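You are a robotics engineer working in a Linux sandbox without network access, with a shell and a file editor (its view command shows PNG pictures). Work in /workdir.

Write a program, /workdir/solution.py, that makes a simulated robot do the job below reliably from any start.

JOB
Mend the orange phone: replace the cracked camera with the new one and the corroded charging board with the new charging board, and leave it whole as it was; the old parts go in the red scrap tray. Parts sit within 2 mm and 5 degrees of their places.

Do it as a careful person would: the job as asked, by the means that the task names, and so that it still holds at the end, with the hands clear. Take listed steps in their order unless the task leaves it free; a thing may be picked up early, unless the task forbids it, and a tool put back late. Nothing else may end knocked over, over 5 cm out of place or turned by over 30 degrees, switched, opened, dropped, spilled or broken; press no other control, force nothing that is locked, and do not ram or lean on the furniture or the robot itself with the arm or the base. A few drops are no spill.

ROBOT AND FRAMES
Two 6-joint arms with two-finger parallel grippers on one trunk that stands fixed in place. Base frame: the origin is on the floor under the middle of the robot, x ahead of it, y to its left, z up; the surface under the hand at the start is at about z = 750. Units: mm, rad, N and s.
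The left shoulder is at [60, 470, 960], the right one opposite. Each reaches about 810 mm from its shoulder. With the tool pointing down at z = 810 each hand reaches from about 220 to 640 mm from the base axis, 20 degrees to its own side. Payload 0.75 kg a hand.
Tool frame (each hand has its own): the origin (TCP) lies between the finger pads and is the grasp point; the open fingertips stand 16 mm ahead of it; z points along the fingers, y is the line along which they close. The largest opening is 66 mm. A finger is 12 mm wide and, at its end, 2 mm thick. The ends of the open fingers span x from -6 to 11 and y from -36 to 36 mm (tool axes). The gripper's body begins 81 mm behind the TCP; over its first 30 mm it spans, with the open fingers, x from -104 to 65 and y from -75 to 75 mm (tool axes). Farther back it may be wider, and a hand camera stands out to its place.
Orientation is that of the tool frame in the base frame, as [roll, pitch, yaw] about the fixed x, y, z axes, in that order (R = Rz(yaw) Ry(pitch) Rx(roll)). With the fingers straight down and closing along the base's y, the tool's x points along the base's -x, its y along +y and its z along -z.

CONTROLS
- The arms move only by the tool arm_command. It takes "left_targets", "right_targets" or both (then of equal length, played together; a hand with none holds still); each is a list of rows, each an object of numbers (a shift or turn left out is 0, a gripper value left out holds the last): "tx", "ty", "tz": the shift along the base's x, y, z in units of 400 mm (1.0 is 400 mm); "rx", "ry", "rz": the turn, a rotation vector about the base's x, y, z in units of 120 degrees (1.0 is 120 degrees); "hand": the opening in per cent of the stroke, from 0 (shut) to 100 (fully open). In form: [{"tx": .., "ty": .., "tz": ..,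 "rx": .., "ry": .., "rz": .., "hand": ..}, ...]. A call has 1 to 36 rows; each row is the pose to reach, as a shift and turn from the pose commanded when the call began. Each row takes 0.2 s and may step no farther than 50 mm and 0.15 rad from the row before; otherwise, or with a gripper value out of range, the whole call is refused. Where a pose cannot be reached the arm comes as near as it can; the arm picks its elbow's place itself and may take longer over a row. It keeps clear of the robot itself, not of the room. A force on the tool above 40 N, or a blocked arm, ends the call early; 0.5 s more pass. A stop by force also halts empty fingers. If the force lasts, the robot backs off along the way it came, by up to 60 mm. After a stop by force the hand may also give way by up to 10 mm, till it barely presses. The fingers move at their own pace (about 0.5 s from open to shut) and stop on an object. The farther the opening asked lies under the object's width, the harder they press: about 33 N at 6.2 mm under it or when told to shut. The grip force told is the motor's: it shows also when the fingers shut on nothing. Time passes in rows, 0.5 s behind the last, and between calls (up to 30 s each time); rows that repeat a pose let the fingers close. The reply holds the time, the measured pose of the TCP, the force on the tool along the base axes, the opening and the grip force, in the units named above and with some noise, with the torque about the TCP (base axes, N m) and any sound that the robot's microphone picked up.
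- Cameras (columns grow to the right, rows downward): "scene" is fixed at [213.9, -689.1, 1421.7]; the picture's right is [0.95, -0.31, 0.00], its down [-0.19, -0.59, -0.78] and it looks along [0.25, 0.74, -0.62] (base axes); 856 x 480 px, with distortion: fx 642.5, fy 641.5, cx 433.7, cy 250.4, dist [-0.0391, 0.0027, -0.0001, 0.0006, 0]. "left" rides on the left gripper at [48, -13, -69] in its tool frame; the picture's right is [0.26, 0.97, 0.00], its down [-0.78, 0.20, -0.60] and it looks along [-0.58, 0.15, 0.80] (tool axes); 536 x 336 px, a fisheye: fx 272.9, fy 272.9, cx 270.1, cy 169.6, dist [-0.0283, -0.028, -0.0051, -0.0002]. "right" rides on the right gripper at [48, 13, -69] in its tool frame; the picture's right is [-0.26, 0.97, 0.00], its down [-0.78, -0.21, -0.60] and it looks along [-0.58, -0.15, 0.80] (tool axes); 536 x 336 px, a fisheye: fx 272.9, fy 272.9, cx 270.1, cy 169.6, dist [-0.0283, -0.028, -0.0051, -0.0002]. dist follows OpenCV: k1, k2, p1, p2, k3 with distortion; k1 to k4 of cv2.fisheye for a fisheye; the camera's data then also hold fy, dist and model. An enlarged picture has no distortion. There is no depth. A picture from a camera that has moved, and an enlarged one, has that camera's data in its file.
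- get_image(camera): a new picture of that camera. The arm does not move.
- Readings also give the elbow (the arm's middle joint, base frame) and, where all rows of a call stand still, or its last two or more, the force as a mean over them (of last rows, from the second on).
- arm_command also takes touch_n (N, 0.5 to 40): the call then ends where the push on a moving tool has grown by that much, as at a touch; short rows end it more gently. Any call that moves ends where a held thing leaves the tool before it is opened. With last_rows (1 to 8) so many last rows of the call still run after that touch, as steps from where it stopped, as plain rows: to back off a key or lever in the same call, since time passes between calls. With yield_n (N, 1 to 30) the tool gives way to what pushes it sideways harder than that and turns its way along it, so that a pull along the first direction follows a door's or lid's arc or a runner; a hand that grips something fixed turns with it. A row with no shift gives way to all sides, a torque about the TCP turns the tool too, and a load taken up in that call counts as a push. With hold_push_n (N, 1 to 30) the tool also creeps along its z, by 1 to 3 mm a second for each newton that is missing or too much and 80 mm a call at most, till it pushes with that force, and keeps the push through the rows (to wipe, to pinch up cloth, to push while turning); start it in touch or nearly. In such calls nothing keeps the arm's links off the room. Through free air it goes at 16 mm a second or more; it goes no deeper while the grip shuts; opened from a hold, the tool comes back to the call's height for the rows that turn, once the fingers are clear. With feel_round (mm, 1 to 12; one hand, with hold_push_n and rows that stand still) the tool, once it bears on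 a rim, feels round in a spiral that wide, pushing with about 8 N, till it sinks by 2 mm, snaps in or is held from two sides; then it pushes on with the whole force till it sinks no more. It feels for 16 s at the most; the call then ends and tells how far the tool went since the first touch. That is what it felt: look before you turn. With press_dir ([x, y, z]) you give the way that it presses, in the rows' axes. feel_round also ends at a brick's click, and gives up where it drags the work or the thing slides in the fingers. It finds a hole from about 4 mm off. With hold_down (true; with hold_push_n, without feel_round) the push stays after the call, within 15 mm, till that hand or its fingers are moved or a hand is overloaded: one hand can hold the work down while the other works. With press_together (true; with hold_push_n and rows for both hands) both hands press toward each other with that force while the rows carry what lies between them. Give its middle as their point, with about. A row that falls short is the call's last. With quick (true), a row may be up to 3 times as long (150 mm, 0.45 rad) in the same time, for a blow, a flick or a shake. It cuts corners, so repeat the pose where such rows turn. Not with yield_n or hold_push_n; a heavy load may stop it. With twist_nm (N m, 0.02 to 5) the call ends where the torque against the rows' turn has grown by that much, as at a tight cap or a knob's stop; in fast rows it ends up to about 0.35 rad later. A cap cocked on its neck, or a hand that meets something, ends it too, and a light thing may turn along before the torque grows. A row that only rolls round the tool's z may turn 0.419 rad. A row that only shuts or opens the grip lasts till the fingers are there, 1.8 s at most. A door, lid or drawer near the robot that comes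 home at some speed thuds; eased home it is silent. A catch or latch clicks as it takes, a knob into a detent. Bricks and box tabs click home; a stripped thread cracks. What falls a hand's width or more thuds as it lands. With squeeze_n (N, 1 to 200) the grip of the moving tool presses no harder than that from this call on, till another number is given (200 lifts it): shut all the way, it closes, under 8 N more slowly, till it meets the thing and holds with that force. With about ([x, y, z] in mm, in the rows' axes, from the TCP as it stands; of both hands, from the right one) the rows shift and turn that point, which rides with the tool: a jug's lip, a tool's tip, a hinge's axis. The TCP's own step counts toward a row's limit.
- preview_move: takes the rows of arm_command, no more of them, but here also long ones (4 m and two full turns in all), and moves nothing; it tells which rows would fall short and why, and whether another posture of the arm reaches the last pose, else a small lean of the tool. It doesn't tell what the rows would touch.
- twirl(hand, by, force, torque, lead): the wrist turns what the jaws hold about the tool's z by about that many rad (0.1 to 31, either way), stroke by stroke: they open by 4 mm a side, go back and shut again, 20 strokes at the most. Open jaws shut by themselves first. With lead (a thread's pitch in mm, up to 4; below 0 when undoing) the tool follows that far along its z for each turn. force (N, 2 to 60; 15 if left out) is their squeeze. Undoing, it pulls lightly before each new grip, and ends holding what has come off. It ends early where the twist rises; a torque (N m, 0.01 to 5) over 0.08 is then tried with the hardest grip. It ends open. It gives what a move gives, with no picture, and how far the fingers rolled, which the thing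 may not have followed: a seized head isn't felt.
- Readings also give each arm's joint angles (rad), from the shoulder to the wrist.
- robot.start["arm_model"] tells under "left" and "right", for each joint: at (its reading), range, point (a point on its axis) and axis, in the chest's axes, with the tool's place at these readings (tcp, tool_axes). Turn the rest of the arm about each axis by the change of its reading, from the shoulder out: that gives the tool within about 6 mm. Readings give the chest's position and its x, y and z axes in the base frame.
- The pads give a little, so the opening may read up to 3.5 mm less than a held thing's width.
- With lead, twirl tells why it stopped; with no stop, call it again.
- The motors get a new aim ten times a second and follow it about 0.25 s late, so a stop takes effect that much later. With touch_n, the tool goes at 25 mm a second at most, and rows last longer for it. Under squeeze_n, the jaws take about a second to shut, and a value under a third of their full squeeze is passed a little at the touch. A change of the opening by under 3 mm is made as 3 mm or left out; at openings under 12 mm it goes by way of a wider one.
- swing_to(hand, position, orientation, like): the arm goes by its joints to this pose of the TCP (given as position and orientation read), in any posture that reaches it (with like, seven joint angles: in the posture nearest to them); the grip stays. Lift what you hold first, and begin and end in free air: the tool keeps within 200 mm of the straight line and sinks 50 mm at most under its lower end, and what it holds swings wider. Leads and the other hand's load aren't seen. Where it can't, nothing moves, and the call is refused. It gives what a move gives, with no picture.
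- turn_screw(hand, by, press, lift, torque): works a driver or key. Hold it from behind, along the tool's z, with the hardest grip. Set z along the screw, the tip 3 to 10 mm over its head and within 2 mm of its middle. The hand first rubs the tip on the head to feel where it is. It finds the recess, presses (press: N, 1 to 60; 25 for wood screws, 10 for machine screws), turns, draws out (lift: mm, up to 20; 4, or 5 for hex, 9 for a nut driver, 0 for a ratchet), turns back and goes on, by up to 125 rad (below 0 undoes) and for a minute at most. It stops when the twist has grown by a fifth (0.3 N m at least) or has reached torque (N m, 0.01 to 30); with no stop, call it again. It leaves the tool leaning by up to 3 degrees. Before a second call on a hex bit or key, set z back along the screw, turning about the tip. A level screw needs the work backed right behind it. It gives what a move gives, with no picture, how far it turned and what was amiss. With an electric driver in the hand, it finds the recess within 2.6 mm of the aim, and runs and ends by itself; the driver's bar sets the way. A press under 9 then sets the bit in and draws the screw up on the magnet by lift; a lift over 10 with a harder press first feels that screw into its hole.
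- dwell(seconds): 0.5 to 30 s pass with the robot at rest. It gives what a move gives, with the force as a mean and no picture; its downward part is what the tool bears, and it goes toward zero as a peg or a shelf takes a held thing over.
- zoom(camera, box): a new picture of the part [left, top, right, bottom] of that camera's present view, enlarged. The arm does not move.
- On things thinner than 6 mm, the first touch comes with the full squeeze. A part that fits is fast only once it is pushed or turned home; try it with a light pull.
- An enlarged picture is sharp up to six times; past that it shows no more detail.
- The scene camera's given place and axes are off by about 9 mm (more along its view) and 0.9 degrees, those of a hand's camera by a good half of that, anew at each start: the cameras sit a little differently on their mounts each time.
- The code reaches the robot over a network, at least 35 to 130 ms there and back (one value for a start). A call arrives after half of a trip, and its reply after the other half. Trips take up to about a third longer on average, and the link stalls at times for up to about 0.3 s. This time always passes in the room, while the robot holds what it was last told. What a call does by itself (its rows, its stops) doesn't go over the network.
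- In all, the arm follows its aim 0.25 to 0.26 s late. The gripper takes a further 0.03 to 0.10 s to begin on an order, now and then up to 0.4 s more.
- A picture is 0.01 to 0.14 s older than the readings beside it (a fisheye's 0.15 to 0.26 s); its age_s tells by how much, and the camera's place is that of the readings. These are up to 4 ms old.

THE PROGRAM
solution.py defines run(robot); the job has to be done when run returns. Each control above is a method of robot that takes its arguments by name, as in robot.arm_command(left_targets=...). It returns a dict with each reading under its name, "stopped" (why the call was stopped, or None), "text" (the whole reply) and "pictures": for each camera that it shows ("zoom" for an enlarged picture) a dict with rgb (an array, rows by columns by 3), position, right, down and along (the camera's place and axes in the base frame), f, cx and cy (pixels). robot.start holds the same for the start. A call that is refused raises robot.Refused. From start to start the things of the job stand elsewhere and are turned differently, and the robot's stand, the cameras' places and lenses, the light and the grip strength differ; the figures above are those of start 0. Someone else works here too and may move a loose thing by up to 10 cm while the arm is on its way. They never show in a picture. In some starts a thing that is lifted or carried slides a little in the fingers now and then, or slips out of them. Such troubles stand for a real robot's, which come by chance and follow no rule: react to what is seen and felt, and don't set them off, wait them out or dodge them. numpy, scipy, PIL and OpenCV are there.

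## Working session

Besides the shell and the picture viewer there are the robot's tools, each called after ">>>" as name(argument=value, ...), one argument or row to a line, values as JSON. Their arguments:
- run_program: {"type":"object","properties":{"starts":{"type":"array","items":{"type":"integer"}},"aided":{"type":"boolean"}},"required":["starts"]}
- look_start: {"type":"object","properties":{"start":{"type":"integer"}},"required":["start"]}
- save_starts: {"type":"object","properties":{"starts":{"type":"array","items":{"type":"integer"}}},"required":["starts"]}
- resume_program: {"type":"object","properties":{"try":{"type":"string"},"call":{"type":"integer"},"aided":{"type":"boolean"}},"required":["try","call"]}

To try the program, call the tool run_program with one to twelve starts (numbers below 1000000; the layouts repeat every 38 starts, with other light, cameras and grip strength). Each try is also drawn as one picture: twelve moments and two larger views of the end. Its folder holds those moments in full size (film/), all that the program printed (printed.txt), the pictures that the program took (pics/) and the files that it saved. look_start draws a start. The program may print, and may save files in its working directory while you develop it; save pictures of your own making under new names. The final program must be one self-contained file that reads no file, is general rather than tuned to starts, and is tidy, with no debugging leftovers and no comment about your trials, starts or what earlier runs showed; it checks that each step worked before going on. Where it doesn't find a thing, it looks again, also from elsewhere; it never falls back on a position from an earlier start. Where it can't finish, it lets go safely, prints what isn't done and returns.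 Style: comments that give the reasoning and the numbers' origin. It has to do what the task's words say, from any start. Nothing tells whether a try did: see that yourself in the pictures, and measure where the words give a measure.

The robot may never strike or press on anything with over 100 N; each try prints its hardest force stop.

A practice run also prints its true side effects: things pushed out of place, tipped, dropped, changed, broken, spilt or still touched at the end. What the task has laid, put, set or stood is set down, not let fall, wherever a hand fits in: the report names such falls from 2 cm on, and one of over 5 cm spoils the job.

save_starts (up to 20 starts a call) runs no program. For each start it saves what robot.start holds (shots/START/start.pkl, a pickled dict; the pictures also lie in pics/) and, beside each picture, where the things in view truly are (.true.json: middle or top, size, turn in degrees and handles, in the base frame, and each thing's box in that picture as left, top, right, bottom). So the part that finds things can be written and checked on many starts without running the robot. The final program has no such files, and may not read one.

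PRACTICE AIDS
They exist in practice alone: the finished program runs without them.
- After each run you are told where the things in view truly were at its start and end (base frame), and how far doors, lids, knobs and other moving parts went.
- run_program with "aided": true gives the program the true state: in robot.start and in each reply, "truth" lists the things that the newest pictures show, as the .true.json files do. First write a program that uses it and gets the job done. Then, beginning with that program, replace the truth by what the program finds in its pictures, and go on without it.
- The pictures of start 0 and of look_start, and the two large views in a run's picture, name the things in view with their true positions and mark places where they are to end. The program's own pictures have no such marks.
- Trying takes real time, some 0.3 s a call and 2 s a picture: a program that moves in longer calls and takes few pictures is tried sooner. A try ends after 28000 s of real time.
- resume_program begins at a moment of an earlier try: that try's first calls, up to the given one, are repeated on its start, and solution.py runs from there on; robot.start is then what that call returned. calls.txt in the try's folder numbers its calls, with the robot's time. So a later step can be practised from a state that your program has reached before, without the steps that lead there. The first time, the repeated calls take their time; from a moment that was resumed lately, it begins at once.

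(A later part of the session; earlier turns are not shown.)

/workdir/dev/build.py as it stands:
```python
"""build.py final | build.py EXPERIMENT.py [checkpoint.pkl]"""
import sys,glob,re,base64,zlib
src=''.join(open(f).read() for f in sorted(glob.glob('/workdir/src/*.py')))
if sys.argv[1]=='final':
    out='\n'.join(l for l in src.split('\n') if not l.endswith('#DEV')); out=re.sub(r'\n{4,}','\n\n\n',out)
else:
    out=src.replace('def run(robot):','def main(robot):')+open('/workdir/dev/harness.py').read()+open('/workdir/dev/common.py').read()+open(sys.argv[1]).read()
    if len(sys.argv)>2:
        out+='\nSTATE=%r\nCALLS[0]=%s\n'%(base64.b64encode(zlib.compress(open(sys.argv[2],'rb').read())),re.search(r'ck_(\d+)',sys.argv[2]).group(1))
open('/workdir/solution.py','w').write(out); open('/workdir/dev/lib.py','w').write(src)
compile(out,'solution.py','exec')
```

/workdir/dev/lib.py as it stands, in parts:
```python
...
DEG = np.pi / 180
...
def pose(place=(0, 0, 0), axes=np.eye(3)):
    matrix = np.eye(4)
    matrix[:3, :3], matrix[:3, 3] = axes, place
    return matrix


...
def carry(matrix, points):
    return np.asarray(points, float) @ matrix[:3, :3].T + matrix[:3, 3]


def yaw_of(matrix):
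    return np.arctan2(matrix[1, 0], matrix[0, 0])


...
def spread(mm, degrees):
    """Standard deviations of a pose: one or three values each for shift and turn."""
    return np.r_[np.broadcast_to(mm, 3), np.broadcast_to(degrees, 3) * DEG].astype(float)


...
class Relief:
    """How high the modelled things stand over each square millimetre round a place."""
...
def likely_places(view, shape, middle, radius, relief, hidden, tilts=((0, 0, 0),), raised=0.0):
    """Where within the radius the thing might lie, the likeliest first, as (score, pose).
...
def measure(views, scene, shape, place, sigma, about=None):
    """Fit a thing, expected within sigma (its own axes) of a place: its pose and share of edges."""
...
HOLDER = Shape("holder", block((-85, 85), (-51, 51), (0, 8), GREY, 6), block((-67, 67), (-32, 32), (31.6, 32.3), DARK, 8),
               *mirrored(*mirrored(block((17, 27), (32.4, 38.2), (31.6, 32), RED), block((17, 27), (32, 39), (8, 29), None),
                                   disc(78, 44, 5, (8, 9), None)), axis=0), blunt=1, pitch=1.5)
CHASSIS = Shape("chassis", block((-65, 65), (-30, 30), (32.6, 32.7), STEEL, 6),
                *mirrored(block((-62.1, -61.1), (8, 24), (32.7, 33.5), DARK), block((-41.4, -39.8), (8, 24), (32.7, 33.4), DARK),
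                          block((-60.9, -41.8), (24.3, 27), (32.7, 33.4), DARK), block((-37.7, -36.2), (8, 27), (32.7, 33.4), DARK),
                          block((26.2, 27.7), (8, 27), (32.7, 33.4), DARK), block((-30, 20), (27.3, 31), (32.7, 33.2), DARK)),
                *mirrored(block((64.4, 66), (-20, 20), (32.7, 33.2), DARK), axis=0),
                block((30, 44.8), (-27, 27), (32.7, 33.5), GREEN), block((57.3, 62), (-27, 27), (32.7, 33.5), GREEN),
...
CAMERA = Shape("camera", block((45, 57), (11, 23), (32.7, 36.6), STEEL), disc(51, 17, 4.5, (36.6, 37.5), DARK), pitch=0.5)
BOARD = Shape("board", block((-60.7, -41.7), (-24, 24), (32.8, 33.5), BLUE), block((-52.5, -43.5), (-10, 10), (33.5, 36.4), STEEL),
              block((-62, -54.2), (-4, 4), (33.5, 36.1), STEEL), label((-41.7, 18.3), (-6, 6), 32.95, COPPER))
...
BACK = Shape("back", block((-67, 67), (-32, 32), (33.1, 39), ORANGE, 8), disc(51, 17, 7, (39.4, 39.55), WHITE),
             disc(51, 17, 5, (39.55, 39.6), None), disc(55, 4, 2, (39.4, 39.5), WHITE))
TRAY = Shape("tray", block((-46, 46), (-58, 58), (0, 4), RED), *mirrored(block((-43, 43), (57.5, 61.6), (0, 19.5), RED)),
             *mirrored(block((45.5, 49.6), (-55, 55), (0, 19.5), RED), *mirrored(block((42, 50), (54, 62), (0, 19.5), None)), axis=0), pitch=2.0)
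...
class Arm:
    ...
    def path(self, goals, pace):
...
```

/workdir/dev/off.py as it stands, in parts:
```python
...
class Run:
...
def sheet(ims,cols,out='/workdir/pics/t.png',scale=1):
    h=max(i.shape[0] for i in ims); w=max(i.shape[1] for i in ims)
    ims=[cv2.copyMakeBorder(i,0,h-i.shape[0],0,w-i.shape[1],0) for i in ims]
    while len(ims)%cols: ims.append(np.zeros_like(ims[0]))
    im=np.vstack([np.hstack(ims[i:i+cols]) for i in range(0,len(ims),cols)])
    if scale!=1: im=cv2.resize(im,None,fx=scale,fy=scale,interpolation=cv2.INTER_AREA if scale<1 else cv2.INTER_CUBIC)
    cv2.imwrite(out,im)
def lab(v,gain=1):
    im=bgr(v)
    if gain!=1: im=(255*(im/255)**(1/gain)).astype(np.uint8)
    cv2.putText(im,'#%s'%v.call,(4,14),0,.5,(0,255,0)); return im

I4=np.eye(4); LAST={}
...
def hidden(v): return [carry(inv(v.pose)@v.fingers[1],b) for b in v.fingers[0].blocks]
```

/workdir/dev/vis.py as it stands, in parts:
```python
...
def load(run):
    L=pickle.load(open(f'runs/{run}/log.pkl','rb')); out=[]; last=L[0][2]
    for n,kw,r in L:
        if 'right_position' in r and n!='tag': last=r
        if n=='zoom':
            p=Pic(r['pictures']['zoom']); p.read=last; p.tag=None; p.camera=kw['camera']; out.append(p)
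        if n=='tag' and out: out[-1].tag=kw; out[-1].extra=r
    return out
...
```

```bash
cd /workdir; cat dev/common.py; cat dev/x6.py; cat dev/off.py; ls runs | head -50; ls runs/013_start11
```

```text
I4=np.eye(4)
def tr(r,name):
    return [(np.array(t['centre'])-C0,t['size'],t['yaw'],t['tilt'],t['foot_top_z']) for t in r.get('truth',[]) if t['name']==name]
def begin(robot):
    global C0
    L=Hand(robot,'left'); A=Hand(robot,'right')
    L.swing(pose((300,300,1050),DOWN))
    A.swing(pose((400,-220,900),DOWN))
    A.calibrate()
    c=[t for t in robot.start['truth'] if t['name']=='phone back'][0]['centre']; C0=np.array([c[0],c[1],750.])
    A.base=flat(-c[0],-c[1],-750); PH=np.array(GRID_PHASE)
    v=A.view(WIDE); p=pose_over_grid(v,v.pose); p[:2,3]+=PH; p[:2,3]+=np.round((v.pose[:2,3]-p[:2,3])/25)*25
    A.learn(p@inv(A.mount))
    return L,A
def at(x,y,z,lean=0,yaw=0,roll=0):
    """tool pose with the middle of the fingertips at x,y,z"""
    R=rot((0,0,yaw*DEG))@rot((0,-lean*DEG,0))@rot((roll*DEG,0,0))@DOWN
    return pose(np.array([x,y,z])-R@[3.1,0,TIP],R)
def tip(A): return carry(A.tool,[3.1,0,TIP])
def rep(A,tag=''): say(tag,'tip',tip(A),'rv',gap(A.tool,pose(axes=DOWN))[3:]/DEG,'F',A.force,'open',A.opening,A.grip)
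TOL=spread((.6,.4,.8),(.8,.8,.6))
def truth(name):
    for e in LOG[::-1]:
        if e[0] in ('zoom','get_image') and isinstance(e[2],dict):
            t=tr(e[2],name)
            if t: return t[0]
def survey(A,T,tag,poses,boxes=(WIDE,MIDDLE)):
    say('SURVEY',tag); A.fingers(66)
    for p in poses:
        try: A.move(p)
        except Trouble: say('unreachable'); continue
        A.locate(T,boxes,sigma=(3,1))
def take(A,T,name,width,tz,off=(0,0),top=None):
    A.move(at(0,0,75)); A.locate(T,sigma=(3,1)); c,size,yaw,tilt,_=truth(name); say('TAKE',name,c,yaw,tilt)
    x,y=c[:2]+off; yaw+=90
    A.move(at(x,y,50,yaw=yaw),opening=min(66,width+6)); A.locate(T,sigma=(3,1))
    for k in range(4):
        A.move(at(x,y,42,yaw=yaw)); A.settle(at(x,y,42,yaw=yaw),TOL); rep(A,'above')
        A.move(at(x,y,tz,yaw=yaw),pace=2,free=False); rep(A,'down')
        if tip(A)[2]<tz+1: break
        A.move(at(x,y,tz-1,yaw=yaw),pace=2,free=False); rep(A,'down')
        if tip(A)[2]<tz+1: break
    A.locate(T,(WIDE,MIDDLE)); rep(A,'before grip')
    A.fingers(0); rep(A,'grip'); A.locate(T,(WIDE,MIDDLE))
    q=A.q.copy(); z=tip(A)[2]
    for f in (2,4,6,9,12,16,20):
        A.bear(np.array([0,0,f]),at=q,rows=2); rep(A,'pull %d'%f)
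        if tip(A)[2]>z+3: break
    A.move(at(x,y,60,yaw=yaw),pace=10); rep(A,'up'); A.locate(T,(WIDE,MIDDLE)); say(truth(name))
def lay(A,T,name,x,y,width):
    A.move(at(x,y,60),at(x,y,15)); A.locate(T,sigma=(3,1)); c=truth(name)
    A.move(at(x,y,max(0.3,tip(A)[2]-(c[4][0]-750)-.5)),pace=3,free=False); rep(A,'lower')
    A.fingers(min(66,width+8)); A.move(at(x,y,60)); A.locate(T,sigma=(3,1)); say(truth(name))
def measure(views,shape,place,scene,sigma,centre=None,search=True):
    centre=pose(shape.corners.mean(0) if centre is None else centre)
    for k in range(2):
        S=[(v,inv(v.pose)@place@centre,seen_edges(v,scene+[(shape,place)],shape.edges.moved(place)).moved(inv(place@centre))) for v in views]
        X,share,err=fit_edges(S,sigma,search=search and not k); place=place@centre@X@inv(centre)
    return place,share,err
def off(place,g): return np.r_[carry(place,g)-g,rotvec(place)/DEG]
def heard(A):
    h=[l[7:] for t in A.heard for l in t.split('\n') if l.startswith('heard')]; A.heard=[]; return h
PLAN={(450,-94):['back'],(450,-194):['battery','speaker'],(450,-144):['cover','camera'],(500,-144):['board']}
OFFS=[(0,0,0),(.7,0,0),(-.7,0,0),(0,.7,0),(0,0,0),(1.4,0,0),(-1.4,0,0),(0,-1.4,0),(0,0,1),(1,1,0),(2.2,0,0),(0,2.2,0),(0,0,-2),'feel',(1.5,1,0),(-1.2,-1.2,0),(0,0,0)]
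FINE=spread((.3,.3,.9),(.5,.5,.25))
def experiment(robot):
    L,A=begin(robot)
    T=[(HOLDER,I4),(BACK,I4)]
    A.move(pose((-20,-40,120),DOWN)); A.locate(T,sigma=(6,1.5))
    A.move(pose((0,0,95),DOWN)); A.locate(T,sigma=(3,1))
    stack=[CAMERA,BOARD,COVER,SPEAKER,BATTERY,BACK]; plan=PLAN[tuple(C0[:2])]
    for shape,g,w,spot in ((BACK,(0,0,35.3),64,(0,-115)),(BATTERY,(-5,0,35),54,(-120,-115)),(SPEAKER,(-51,0,35),58,(-130,-20)),(COVER,(46,0,35),58,(-130,40)),(CAMERA,(51,17,34.7),12,(-80,-180)),(BOARD,(-48,0,34.4),20,(-20,-180))):
        if shape in (COVER,CAMERA) and plan==['board']: continue
        g=np.array(g,float); say('=====',shape.name); stack.remove(shape)
        T=[(HOLDER,I4),(CHASSIS,I4)]+[(s,I4) for s in stack]
        A.move(at(*g[:2],70),opening=min(66,w+7)); A.locate(T+[(shape,I4)],sigma=(3,1))
        A.move(at(*g[:2],46)); V=A.locate(T+[(shape,I4)],(WIDE,MIDDLE),sigma=(2,.7))
        place,sh,err=measure(V,shape,I4,A.scene(T),spread((1,1,.1),(.1,.1,1.5)),g); say('found',off(place,g),sh)
        if shape is not SPEAKER: place=I4
        c=carry(place,g); yaw=yaw_of(place)/DEG
        for k in range(4):
            A.move(at(*c[:2],42,0,yaw)); A.settle(at(*c[:2],42,0,yaw),TOL)
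            A.move(at(*c,0,yaw),pace=2,free=False); rep(A,'down')
            if tip(A)[2]<c[2]+2: break
        A.settle(at(*c,0,yaw),spread((1.5,1.5,.4),1)); A.fingers(0); rep(A,'grip')
        def look():
            V=A.locate(T+[(shape,A.tool@hold)],(WIDE,MIDDLE),fixed=T,sigma=(1,.4))
        def pull():
            A.move(shifted(A.tool,(0,0,8)),pace=1,free=False); h=heard(A)
            if off(A.tool@hold,g)[2]<3: A.move(shifted(A.tool,(0,0,12)),pace=1,free=False); h+=['more']+heard(A)
            say('   pull',h,off(A.tool@hold,g))
        hold=inv(A.tool)@place; look(); hold=inv(A.tool)@place; pull()
        feel=False
        for o in OFFS if shape.name in plan else []:
            if o=='feel': feel=True; continue
            dx,dy,da=o; want=pose(g)@flat(dx,dy,0,da*DEG)@pose(-g); goal=want@inv(hold); H=7.5 if shape is BACK else 2.8
            A.move(shifted(goal,(0,0,H+2)),pace=4); look()
            if shape is BACK:
                A.settle(shifted(goal,(0,0,H)),FINE); A.move(shifted(goal,(0,0,3)),pace=1,free=False); say('   lowered',off(A.tool@hold,g),heard(A))
            rim=shifted(goal,(0,0,.8)); d=A.slant()[:3]
            ok=A.settle(shifted(rim,d*1.8),FINE,12,True); e=off(A.tool@hold,g); e[:3]-=d*(e[2]-.8); z=off(A.tool@hold,g)[2]; pre=heard(A)
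            say('TRY',o,'feel'*feel,ok,'z %.1f'%z,e,pre)
            if feel:
                r=robot.arm_command(right_targets=[{'tx':0}]*3,hold_push_n=25 if shape is BACK else 14,feel_round=3); A.read(r); A.heard.append(r['text']); h=heard(A)
                say('   FELT',off(A.tool@hold,g),A.force,h,r['clock']); A.aim=A.q+A.lead(0)
                r=robot.arm_command(right_targets=[{'tz':.01*k} for k in range(1,12)]); A.read(r); A.heard.append(r['text']); say('   up',off(A.tool@hold,g),heard(A)); A.swing(A.reading); continue
            A.sink(z+1); h=heard(A); say('   sunk',off(A.tool@hold,g),A.force,h); q=A.q.copy()
            for f in (5,9,15,24):
                if 'snap' in str(h): break
                A.bear(np.array([0,0,-f]),(3.1,0,TIP),at=q,rows=2); h=heard(A); say('   press',f,off(A.tool@hold,g),A.force,h)
            A.bear(np.zeros(3),rows=2); look(); say('   END',off(A.tool@hold,g),h)
            if 'snap' in str(h): hold=inv(A.tool)
            pull()
        A.move(at(*g[:2],60),pace=8)
        if shape.name==plan[-1]: break
        A.move(at(*spot,60),at(*spot,15)); A.move(at(*spot,g[2]-33),pace=3,free=False); A.fingers(min(66,w+8)); A.move(at(*spot,60))
import sys,pickle; sys.path.insert(0,'/workdir/dev')
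from lib import *
np.set_printoptions(precision=2,suppress=True,linewidth=200)
class Run:
    def __init__(s,name,first=0):
        s.L=pickle.load(open(f'/workdir/runs/{name}/log.pkl','rb')); s.views={}; s.replies={}; n=first
        for e in s.L:
            if e[0] in('fit','follow','settle','start'): continue
            if e[0]=='view':
                if e[1] in s.views: v=s.views[e[1]]; v.pose=e[2]; v.known=True; v.extra=e[3:]; v.fingers=(finger_shape(e[4]),e[3])
                continue
            n+=1; s.replies[n]=e
            for c,p in (e[2].get('pictures') or {}).items():
                v=View(dict(p,rgb=cv2.imdecode(np.frombuffer(p['rgb'],np.uint8),1))); v.call=n; v.known=False; v.truth=e[2].get('truth'); s.views[n]=v
def bgr(v): return np.ascontiguousarray(v.rgb[:,:,::-1])
def rect(v,x0,x1,y0,y1,z,k,ticks=5,gain=1):
    X,Y=np.meshgrid(np.arange(x0,x1,1/k),np.arange(y1,y0,-1/k)); uv=v.pixels(carry(inv(v.pose),np.stack([X,Y,np.full_like(X,z)],-1))).astype(np.float32)
    im=cv2.remap(bgr(v),uv[...,0],uv[...,1],cv2.INTER_CUBIC)
    if gain!=1: im=(255*(im/255)**(1/gain)).astype(np.uint8)
    if ticks:
        for x in np.arange(np.ceil(x0/ticks)*ticks,x1,ticks):
            u=int(round((x-x0)*k)); cv2.line(im,(u,0),(u,6),(0,255,255)); cv2.putText(im,'%g'%x,(u-8,16),0,.36,(0,255,255))
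            for y in np.arange(np.ceil(y0/ticks)*ticks,y1,ticks): cv2.circle(im,(u,int(round((y1-y)*k))),1,(255,0,255),-1)
        for y in np.arange(np.ceil(y0/ticks)*ticks,y1,ticks):
            w=int(round((y1-y)*k)); cv2.line(im,(0,w),(6,w),(0,255,255)); cv2.putText(im,'%g'%y,(8,w+3),0,.36,(0,255,255))
    cv2.putText(im,'#%s z=%g'%(v.call,z),(30,im.shape[0]-6),0,.45,(0,255,0))
    return im
def sheet(ims,cols,out='/workdir/pics/t.png',scale=1):
    h=max(i.shape[0] for i in ims); w=max(i.shape[1] for i in ims)
    ims=[cv2.copyMakeBorder(i,0,h-i.shape[0],0,w-i.shape[1],0) for i in ims]
    while len(ims)%cols: ims.append(np.zeros_like(ims[0]))
    im=np.vstack([np.hstack(ims[i:i+cols]) for i in range(0,len(ims),cols)])
    if scale!=1: im=cv2.resize(im,None,fx=scale,fy=scale,interpolation=cv2.INTER_AREA if scale<1 else cv2.INTER_CUBIC)
    cv2.imwrite(out,im)
def lab(v,gain=1):
    im=bgr(v)
    if gain!=1: im=(255*(im/255)**(1/gain)).astype(np.uint8)
    cv2.putText(im,'#%s'%v.call,(4,14),0,.5,(0,255,0)); return im

I4=np.eye(4); LAST={}
import lib
def _note(kind,*a):
    if kind=='fit': LAST['fit']=a
lib.note=_note
def drawfit(k=1,gain=1.2,crop=None):
    S,pix,hit,left,bl=LAST['fit']; out=[]; n=0
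    for v,_,e in S:
        im=lab(v,gain); im=cv2.resize(im,None,fx=k,fy=k,interpolation=cv2.INTER_CUBIC)
        for p,h in zip(pix[n:n+len(e)],hit[n:n+len(e)]):
            q=((p+.5)*k-.5).round().astype(int)
            if 0<=q[0]<im.shape[1] and 0<=q[1]<im.shape[0]: im[q[1],q[0]]=(0,255,0) if h else (255,0,255)
        if crop:
            c=np.clip((pix[n:n+len(e)].mean(0)*k).astype(int)-crop//2,0,im.shape[0]-crop); im=im[c[1]:c[1]+crop,c[0]:c[0]+crop]
        n+=len(e); out.append(im)
    return out
def hidden(v): return [carry(inv(v.pose)@v.fingers[1],b) for b in v.fingers[0].blocks]
002_start0
003_start0
004_start0
004_start1
004_start3
005_start0
005_start2
005_start7
006_start0
006_start1
007_start0
007_start1
008_start0
008_start1
009_start0
009_start1
010_start11
010_start4
011_start12
011_start4
012_start4
013_start0
013_start11
013_start12
013_start4
calls.txt
film
film.png
log.pkl
out.txt
pics
printed.txt
solution.py
```

View /workdir/start0/pics/000_scene.png

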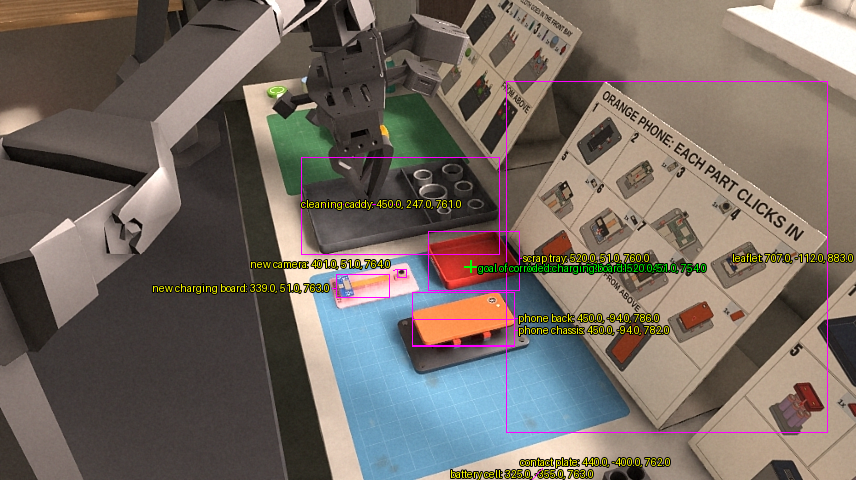

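View /workdir/start0/pics/000_right.png

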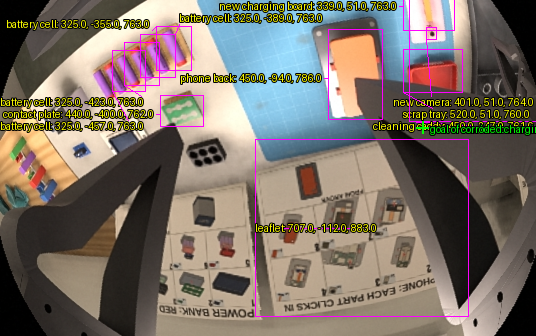

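```bash
cd /workdir; cp -r src /tmp/src_bak1; cat runs/01[0-3]_*/out.txt | grep -o "heard[^']*" | sed 's/[0-9.]\+/N/g' | sort | uniq -c; grep -h "pull" runs/013_start4/out.txt | head -5; grep -h "TEXT" runs/01*/out.txt | grep -v "TEXT None \[\]" | sed 's/^\[[0-9]*\]//; s/[0-9.]\+/N/g' | sort | uniq -c | sort -rn | head -20 | cut -c1-300
python3 - <<'E'
import pickle,numpy as np
np.set_printoptions(precision=2,suppress=True,linewidth=200)
s=pickle.load(open('shots/0/start.pkl','rb'))
print(s.keys())
for k in('right','left'):
    m=s['arm_model'][k]
    print(k); 
    for n in m: print(n,np.array(m[n]).tolist())
E
```

```text
      1 heard(A)
     76 heard: pop
      1 heard: pop, pop
      1 heard: pop, pop, pop
     48 heard: snap
      1 heard: snap, snap
[26]    pull ['pop'] [ 0.65  0.19  7.32 -0.01 -0.12 -0.01]
[45]    pull ['pop'] [ 1.22  0.51  8.38  0.04 -0.23  0.11]
[57]    pull ['pop'] [ 1.    0.65  8.95  0.16 -0.18  0.05]
[75]    pull ['pop'] [-0.84 -0.74  7.29 -0.11  0.23 -0.13]
[90]    pull ['pop'] [ 0.24  0.09  7.53 -0.01 -0.06 -0.01]
     76     TEXT None ['heard: pop']
     46     TEXT None ['heard: snap']
      5     TEXT None ['the right tool went since the first touch: [N, N, -N]']
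      3     TEXT None ['the right tool went since the first touch: [N, N, N]']
      2     TEXT stopped in row N (right hand): it sank and bears again, or is held from two sides; the commanded pose is now the measured one ['the right tool went since the first touch: [-N, N, -N]', 'stopped in row N (right hand): it sank and bears again, or is held from two sides; the commanded 
      2     TEXT None ['the right tool went since the first touch: [-N, -N, N]']
      1     TEXT stopped in row N (right hand): the held thing left the tool; the commanded pose is now the measured one ['stopped in row N (right hand): the held thing left the tool; the commanded pose is now the measured one']
      1     TEXT stopped in row N (right hand): it sank and bears again, or is held from two sides; the commanded pose is now the measured one ['the right tool went since the first touch: [N, N, -N]', 'stopped in row N (right hand): it sank and bears again, or is held from two sides; the commanded p
      1     TEXT stopped in row N (right hand): it sank and bears again, or is held from two sides; the commanded pose is now the measured one ['the right tool went since the first touch: [-N, N, -N]', 'heard: snap', 'stopped in row N (right hand): it sank and bears again, or is held from two sides;
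      1     TEXT stopped in row N (right hand): it sank and bears again, or is held from two sides; the commanded pose is now the measured one ['the right tool went since the first touch: [-N, -N, -N]', 'stopped in row N (right hand): it sank and bears again, or is held from two sides; the commanded
      1     TEXT stopped in row N (right hand): it sank and bears again, or is held from two sides; the commanded pose is now the measured one ['the right tool went since the first touch: [-N, -N, -N]', 'heard: snap', 'stopped in row N (right hand): it sank and bears again, or is held from two sides
      1     TEXT None ['the right tool went since the first touch: [N, -N, N]']
      1     TEXT None ['the right tool went since the first touch: [-N, N, -N]']
      1     TEXT None ['heard: snap, snap']
      1     TEXT None ['heard: pop, pop, pop']
      1     TEXT None ['heard: pop, pop']
dict_keys(['stopped', 'text', 'clock', 'left_position', 'left_orientation', 'left_wrist_force', 'left_ft_torque', 'left_opening', 'left_finger_force', 'left_joint angles', 'left_elbow', 'right_position', 'right_orientation', 'right_wrist_force', 'right_ft_torque', 'right_opening', 'right_finger_force', 'right_joint angles', 'right_elbow', 'chest position', 'chest axes', 'pictures', 'arm_model'])
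right
at [0.86813, 0.08011, 0.0, 1.34251, 0.00209, 1.74062, 0.86272]
range [[-3.05433, 3.05433], [-1.81514, 1.22173], [0.0, 0.0], [0.03491, 3.10669], [-3.05433, 3.05433], [-1.8326, 2.19911], [-3.05433, 3.05433]]
point [[60.0, -470.0, -48.1], [60.0, -470.0, 0.0], [60.0, -470.0, 0.0], [113.9, -406.4, 294.3], [241.7, -255.4, 323.8], [305.7, -179.9, 338.5], [304.0, -181.6, 233.8]]
axis [[0.0, 0.0, 1.0], [-0.7631, 0.6463, 0.0], [0.0, 0.0, 0.0], [-0.7631, 0.6463, 0.0], [0.6392, 0.7548, 0.1475], [-0.7633, 0.6461, 0.002], [-0.0156, -0.0154, -0.9998]]
slides [False, False, False, False, False, False, False]
tcp [302.6, -183.0, 138.8]
tool_axes [[-0.9999, -0.0047, 0.0149], [-0.0049, 0.9999, -0.0153], [-0.0149, -0.0154, -0.9998]]
left
at [0.95592, 0.52866, 0.0, 1.11701, 0.0, 1.52053, 0.94911]
range [[-3.05433, 3.05433], [-1.81514, 1.22173], [0.0, 0.0], [0.03491, 3.10669], [-3.05433, 3.05433], [-1.8326, 2.19911], [-3.05433, 3.05433]]
point [[60.0, 470.0, -48.0], [60.0, 470.0, 0.0], [60.0, 470.0, 0.0], [177.0, 304.4, 229.0], [292.0, 141.5, 214.0], [349.5, 60.0, 206.5], [348.0, 62.1, 101.8]]
axis [[0.0, 0.0, -1.0], [0.8168, 0.5769, 0.0], [0.0, 0.0, 0.0], [0.8168, 0.5769, 0.0], [-0.5752, 0.8146, 0.0748], [0.8168, 0.5769, -0.0001], [0.0142, -0.02, 0.9997]]
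slides [False, False, False, False, False, False, False]
tcp [346.8, 64.0, 6.9]
tool_axes [[-0.9999, 0.006, 0.0135], [0.0062, 0.9998, 0.02], [-0.0134, 0.02, -0.9997]]
```

```bash
cd /workdir; python3 dev/build.py dev/x6.py; cat > /tmp/t1.py <<'E'
import sys; sys.path.insert(0,'/workdir/dev')
from off import *
R=Run('012_start4',183)
for n,v in R.views.items():
    if v.known and n<232: print(n,v.rgb.shape,round(v.f),v.extra[0][:3,3],[(t['name'][:10]) for t in v.truth or [] if t['name'] in('new camera','new charging board','scrap tray')])
R=Run('013_start0')
for n,v in list(R.views.items())[:9]: print(n,v.rgb.shape,round(v.f),v.known,v.pose[:3,3])
E
python3 /tmp/t1.py
```

```text
185 (536, 536, 3) 230 [-58.01  97.6  107.42] ['new camera', 'new chargi', 'scrap tray']
188 (536, 536, 3) 230 [-44.58 144.6   50.65] ['new camera', 'new chargi', 'scrap tray']
189 (536, 536, 3) 357 [-44.58 144.6   50.65] ['new camera', 'new chargi', 'scrap tray']
190 (536, 536, 3) 696 [-44.58 144.6   50.65] ['new camera', 'new chargi', 'scrap tray']
192 (536, 536, 3) 230 [-72.44 145.69  54.97] ['new camera', 'new chargi', 'scrap tray']
193 (536, 536, 3) 357 [-72.44 145.69  54.97] ['new camera', 'new chargi', 'scrap tray']
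194 (536, 536, 3) 696 [-72.44 145.69  54.97] ['new camera', 'new chargi', 'scrap tray']
196 (536, 536, 3) 230 [-47.51 147.58  57.09] ['new camera', 'new chargi', 'scrap tray']
197 (536, 536, 3) 357 [-47.51 147.58  57.09] ['new camera', 'new chargi', 'scrap tray']
198 (536, 536, 3) 696 [-47.51 147.58  57.09] ['new camera', 'new chargi', 'scrap tray']
200 (536, 536, 3) 230 [-47.9  141.95  54.22] ['new camera', 'new chargi', 'scrap tray']
201 (536, 536, 3) 357 [-47.9  141.95  54.22] ['new camera', 'new chargi', 'scrap tray']
202 (536, 536, 3) 696 [-47.9  141.95  54.22] ['new camera', 'new chargi', 'scrap tray']
204 (536, 536, 3) 230 [-131.85  145.76   53.17] ['new camera', 'new chargi', 'scrap tray']
205 (536, 536, 3) 357 [-131.85  145.76   53.17] ['new camera', 'new chargi', 'scrap tray']
206 (536, 536, 3) 696 [-131.85  145.76   53.17] ['new camera', 'new chargi', 'scrap tray']
208 (536, 536, 3) 230 [-132.02  148.75   57.93] ['new camera', 'new chargi', 'scrap tray']
209 (536, 536, 3) 357 [-132.02  148.75   57.93] ['new camera', 'new chargi', 'scrap tray']
210 (536, 536, 3) 696 [-132.02  148.75   57.93] ['new camera', 'new chargi', 'scrap tray']
212 (536, 536, 3) 230 [-133.78  140.38   55.63] ['new camera', 'new chargi', 'scrap tray']
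213 (536, 536, 3) 357 [-133.78  140.38   55.63] ['new camera', 'new chargi', 'scrap tray']
214 (536, 536, 3) 696 [-133.78  140.38   55.63] ['new camera', 'new chargi', 'scrap tray']
216 (536, 536, 3) 230 [-97.39 144.69  85.03] ['new camera', 'new chargi', 'scrap tray']
217 (536, 536, 3) 357 [-97.39 144.69  85.03] ['new camera', 'new chargi', 'scrap tray']
218 (536, 536, 3) 696 [-97.39 144.69  85.03] ['new camera', 'new chargi', 'scrap tray']
220 (536, 536, 3) 230 [-91.69 145.07  74.61] ['new camera', 'new chargi', 'scrap tray']
221 (536, 536, 3) 357 [-91.69 145.07  74.61] ['new camera', 'new chargi', 'scrap tray']
222 (536, 536, 3) 696 [-91.69 145.07  74.61] ['new camera', 'new chargi', 'scrap tray']
225 (536, 536, 3) 230 [ 39.18 130.08  84.96] ['new camera', 'new chargi', 'scrap tray']
227 (536, 536, 3) 230 [ 49.61 109.85  75.55] ['new camera', 'new chargi', 'scrap tray']
229 (536, 536, 3) 230 [ 26.57 144.24 125.97] ['new camera', 'new chargi', 'scrap tray']
4 (536, 536, 3) 230 False [ 350.9 -206.7  966.5]
5 (536, 536, 3) 357 False [ 350.9 -206.7  966.5]
7 (536, 536, 3) 230 False [ 350.9 -206.7  966.2]
8 (536, 536, 3) 357 False [ 350.9 -206.7  966.2]
9 (536, 536, 3) 230 False [ 350.9 -206.8  966.2]
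11 (536, 536, 3) 230 True [-77.07 -25.62 188.97]
13 (536, 536, 3) 230 True [-36.25   8.46 167.51]
15 (536, 536, 3) 230 True [-34.64  11.81 156.09]
17 (536, 536, 3) 230 True [-36.8   11.74 132.29]
```

```bash
cd /workdir; cat > /tmp/t2.py <<'E'
import sys,time; sys.path.insert(0,'/workdir/dev')
from off import *
def tru(v,name,C):
    t=[t for t in v.truth if t['name']==name]
    return (np.array(t[0]['centre'])-C,t[0]['yaw'],t[0]['tilt']) if t else None
def test(v,shape,name,C,scene,mid,rad,raised=0,tilts=((0,0,0),)):
    t=time.time(); P=likely_places(v,shape,np.array(mid,float),rad,Relief(scene,np.array(mid,float)),hidden(v),tilts,raised); t=time.time()-t
    print(v.call,name,'truth',tru(v,name,C),'%.1fs'%t)
    for s,p in P[:3]:
        q,sh=measure([v],scene,shape,p,spread((2.5,2.5,.5),(.5,.5,3 if shape.radius>15 else 8)))
        print('     %.2f'%s,carry(p,shape.foot),'%.0f'%(yaw_of(p)/DEG),'->',carry(q,shape.foot),'%.1f'%(yaw_of(q)/DEG),'share %.2f'%sh)
R=Run('012_start4',183); C=np.array([450,-194,750.]); S=[(HOLDER,I4),(CHASSIS,I4)]
for n in (185,216,217,220,221,229):
    test(R.views[n],CAMERA,'new camera',C,S,(-30,120),130,11)
for n in (216,217):
    test(R.views[n],BOARD,'new charging board',C,S,(-80,120),130,11)
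for n in (185,225,229):
    test(R.views[n],TRAY,'scrap tray',C,S,(70,145),150)
R=Run('013_start0'); C=np.array([450,-94,750.])
for n in (11,13):
    test(R.views[n],BACK,'phone back',C,[],(0,0),200,33.1)
sheet([lab(R.views[11])]+[lab(Run('012_start4',183).views[n]) for n in (185,216,229)],2,scale=.8)
E
python3 /tmp/t2.py
```

```text
185 new camera truth (array([-49., 145.,  14.]), -90.0, 0) 1.7s
     0.89 [-48.88 144.69  11.99] -170 -> [-49.02 144.59  11.62] -179.2 share 0.91
     0.88 [-48.6  144.67  11.25] -174 -> [-48.78 144.73  10.93] -179.2 share 0.92
     0.88 [-49.13 144.36  13.15] 2 -> [-49.4  144.36  12.71] 0.9 share 0.91
216 new camera truth (array([-49., 145.,  14.]), -90.0, 0) 1.6s
     0.64 [-48.83 144.43  10.77] -1 -> [-48.6  144.49  10.54] -0.8 share 0.91
     0.63 [-49.11 144.85  10.69] -14 -> [-48.61 144.49  10.56] -0.8 share 0.91
     0.63 [-49.51 144.43  11.81] 83 -> [-49.25 144.57  11.52] 89.1 share 0.91
217 new camera truth (array([-49., 145.,  14.]), -90.0, 0) 1.7s
     0.63 [  1.5  160.68  11.09] 88 -> [  8.36 154.77  11.32] 90.1 share 0.55
     0.61 [  1.39 160.66  11.22] 172 -> [  9.24 156.55  11.41] -177.6 share 0.54
     0.59 [-49.72 144.47  11.46] -5 -> [-48.6  144.61  10.84] -1.3 share 0.97
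220 new camera truth (array([-49., 145.,  14.]), -90.0, 0) 1.6s
     0.69 [-48.73 145.24  11.45] -170 -> [-48.75 144.48  11.03] 179.4 share 0.91
     0.69 [-48.83 145.19  11.54] -176 -> [-48.79 144.49  11.12] 179.5 share 0.91
     0.69 [-49.26 144.83  12.06] -81 -> [-49.   144.52  11.57] -90.5 share 0.91
221 new camera truth (array([-49., 145.,  14.]), -90.0, 0) 1.5s
     0.71 [-48.61 144.82  11.17] 99 -> [-48.37 144.51  10.4 ] 89.2 share 0.96
     0.70 [-48.9  144.83  11.36] -176 -> [-48.44 144.52  10.56] 179.1 share 0.96
     0.70 [-48.5  144.91  10.93] 106 -> [-48.28 144.49  10.2 ] 89.1 share 0.96
229 new camera truth (array([-49., 145.,  14.]), -90.0, 0) 0.9s
     0.91 [50.67 16.94 33.12] 7 -> [50.87 17.   33.03] -0.2 share 0.85
     0.90 [50.22 17.67 33.84] 90 -> [50.54 17.61 33.66] 90.4 share 0.75
     0.90 [50.68 17.26 33.33] 4 -> [50.75 17.21 33.22] -0.2 share 0.88
216 new charging board truth (array([-111.,  145.,   13.]), -90.0, 0) 0.9s
     0.91 [-110.49  146.34   10.83] 3 -> [-110.23  144.65   10.44] 0.1 share 0.98
     0.85 [-110.25  147.98   11.68] 6 -> [-110.24  144.66   10.53] 0.1 share 0.98
     0.54 [-114.78  172.4    12.32] 3 -> [-119.36  171.88   12.18] -0.0 share 0.40
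217 new charging board truth (array([-111.,  145.,   13.]), -90.0, 0) 0.9s
     0.90 [-110.04  146.24   10.82] 3 -> [-110.18  144.69   10.4 ] 0.1 share 0.98
     0.66 [-110.54  149.71   10.44] 12 -> [-110.17  144.69   10.37] 0.1 share 0.98
     0.53 [-114.32  171.87   12.89] 2 -> [-119.34  171.88   12.47] -0.0 share 0.39
185 scrap tray truth (array([ 70., 145.,  10.]), -90.0, 0) 1.1s
     0.69 [ 71.67 140.63   0.74] 91 -> [ 71.55 144.59   0.77] 89.9 share 0.93
     0.61 [ 66.11 143.6    1.91] -89 -> [ 70.48 144.66   1.88] -90.1 share 0.93
     0.58 [ 55.24 152.89  -0.2 ] 0 -> [ 57.21 156.61  -0.11] -0.2 share 0.98
225 scrap tray truth (array([ 70., 145.,  10.]), -90.0, 0) 1.1s
     0.76 [ 69.78 140.99   0.81] 90 -> [ 70.32 144.63   0.31] 90.0 share 1.00
     0.69 [ 67.34 147.8    0.39] -90 -> [ 70.32 144.64   0.3 ] -90.0 share 1.00
     0.63 [ 69.38 153.19   0.94] 90 -> [ 70.31 144.63   0.32] 90.0 share 1.00
229 scrap tray truth (array([ 70., 145.,  10.]), -90.0, 0) 1.0s
     0.85 [ 66.27 148.18   0.92] -90 -> [ 70.67 144.56   0.53] -90.5 share 0.97
     0.64 [ 69.63 153.33   1.2 ] 90 -> [ 70.54 144.65   0.78] 89.6 share 0.98
     0.60 [ 66.31 135.46   0.61] -89 -> [ 71.29 144.16  -0.5 ] -90.0 share 1.00
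11 phone back truth (array([ 0.,  0., 36.]), -90.0, 0) 0.7s
     0.88 [ 0.51 -1.81 33.21] 2 -> [ 0.06  0.09 32.92] 0.1 share 0.98
     0.71 [ 1.66 -9.09 33.02] 9 -> [  0.07 -14.84  33.  ] 0.3 share 0.56
     0.66 [ 0.84 -1.16 33.02] 177 -> [ 0.07  0.06 32.89] -179.9 share 0.76
13 phone back truth (array([ 0.,  0., 36.]), -90.0, 0) 0.7s
     0.95 [ 1.17 -1.74 32.53] 1 -> [-0.05  0.02 33.14] 0.1 share 0.99
     0.78 [ 2.38 -0.94 34.52] -179 -> [-0.04  0.02 33.17] -179.9 share 0.78
     0.76 [-17.37  -1.    32.59] -179 -> [-18.62  -0.03  32.84] -180.0 share 0.59
```

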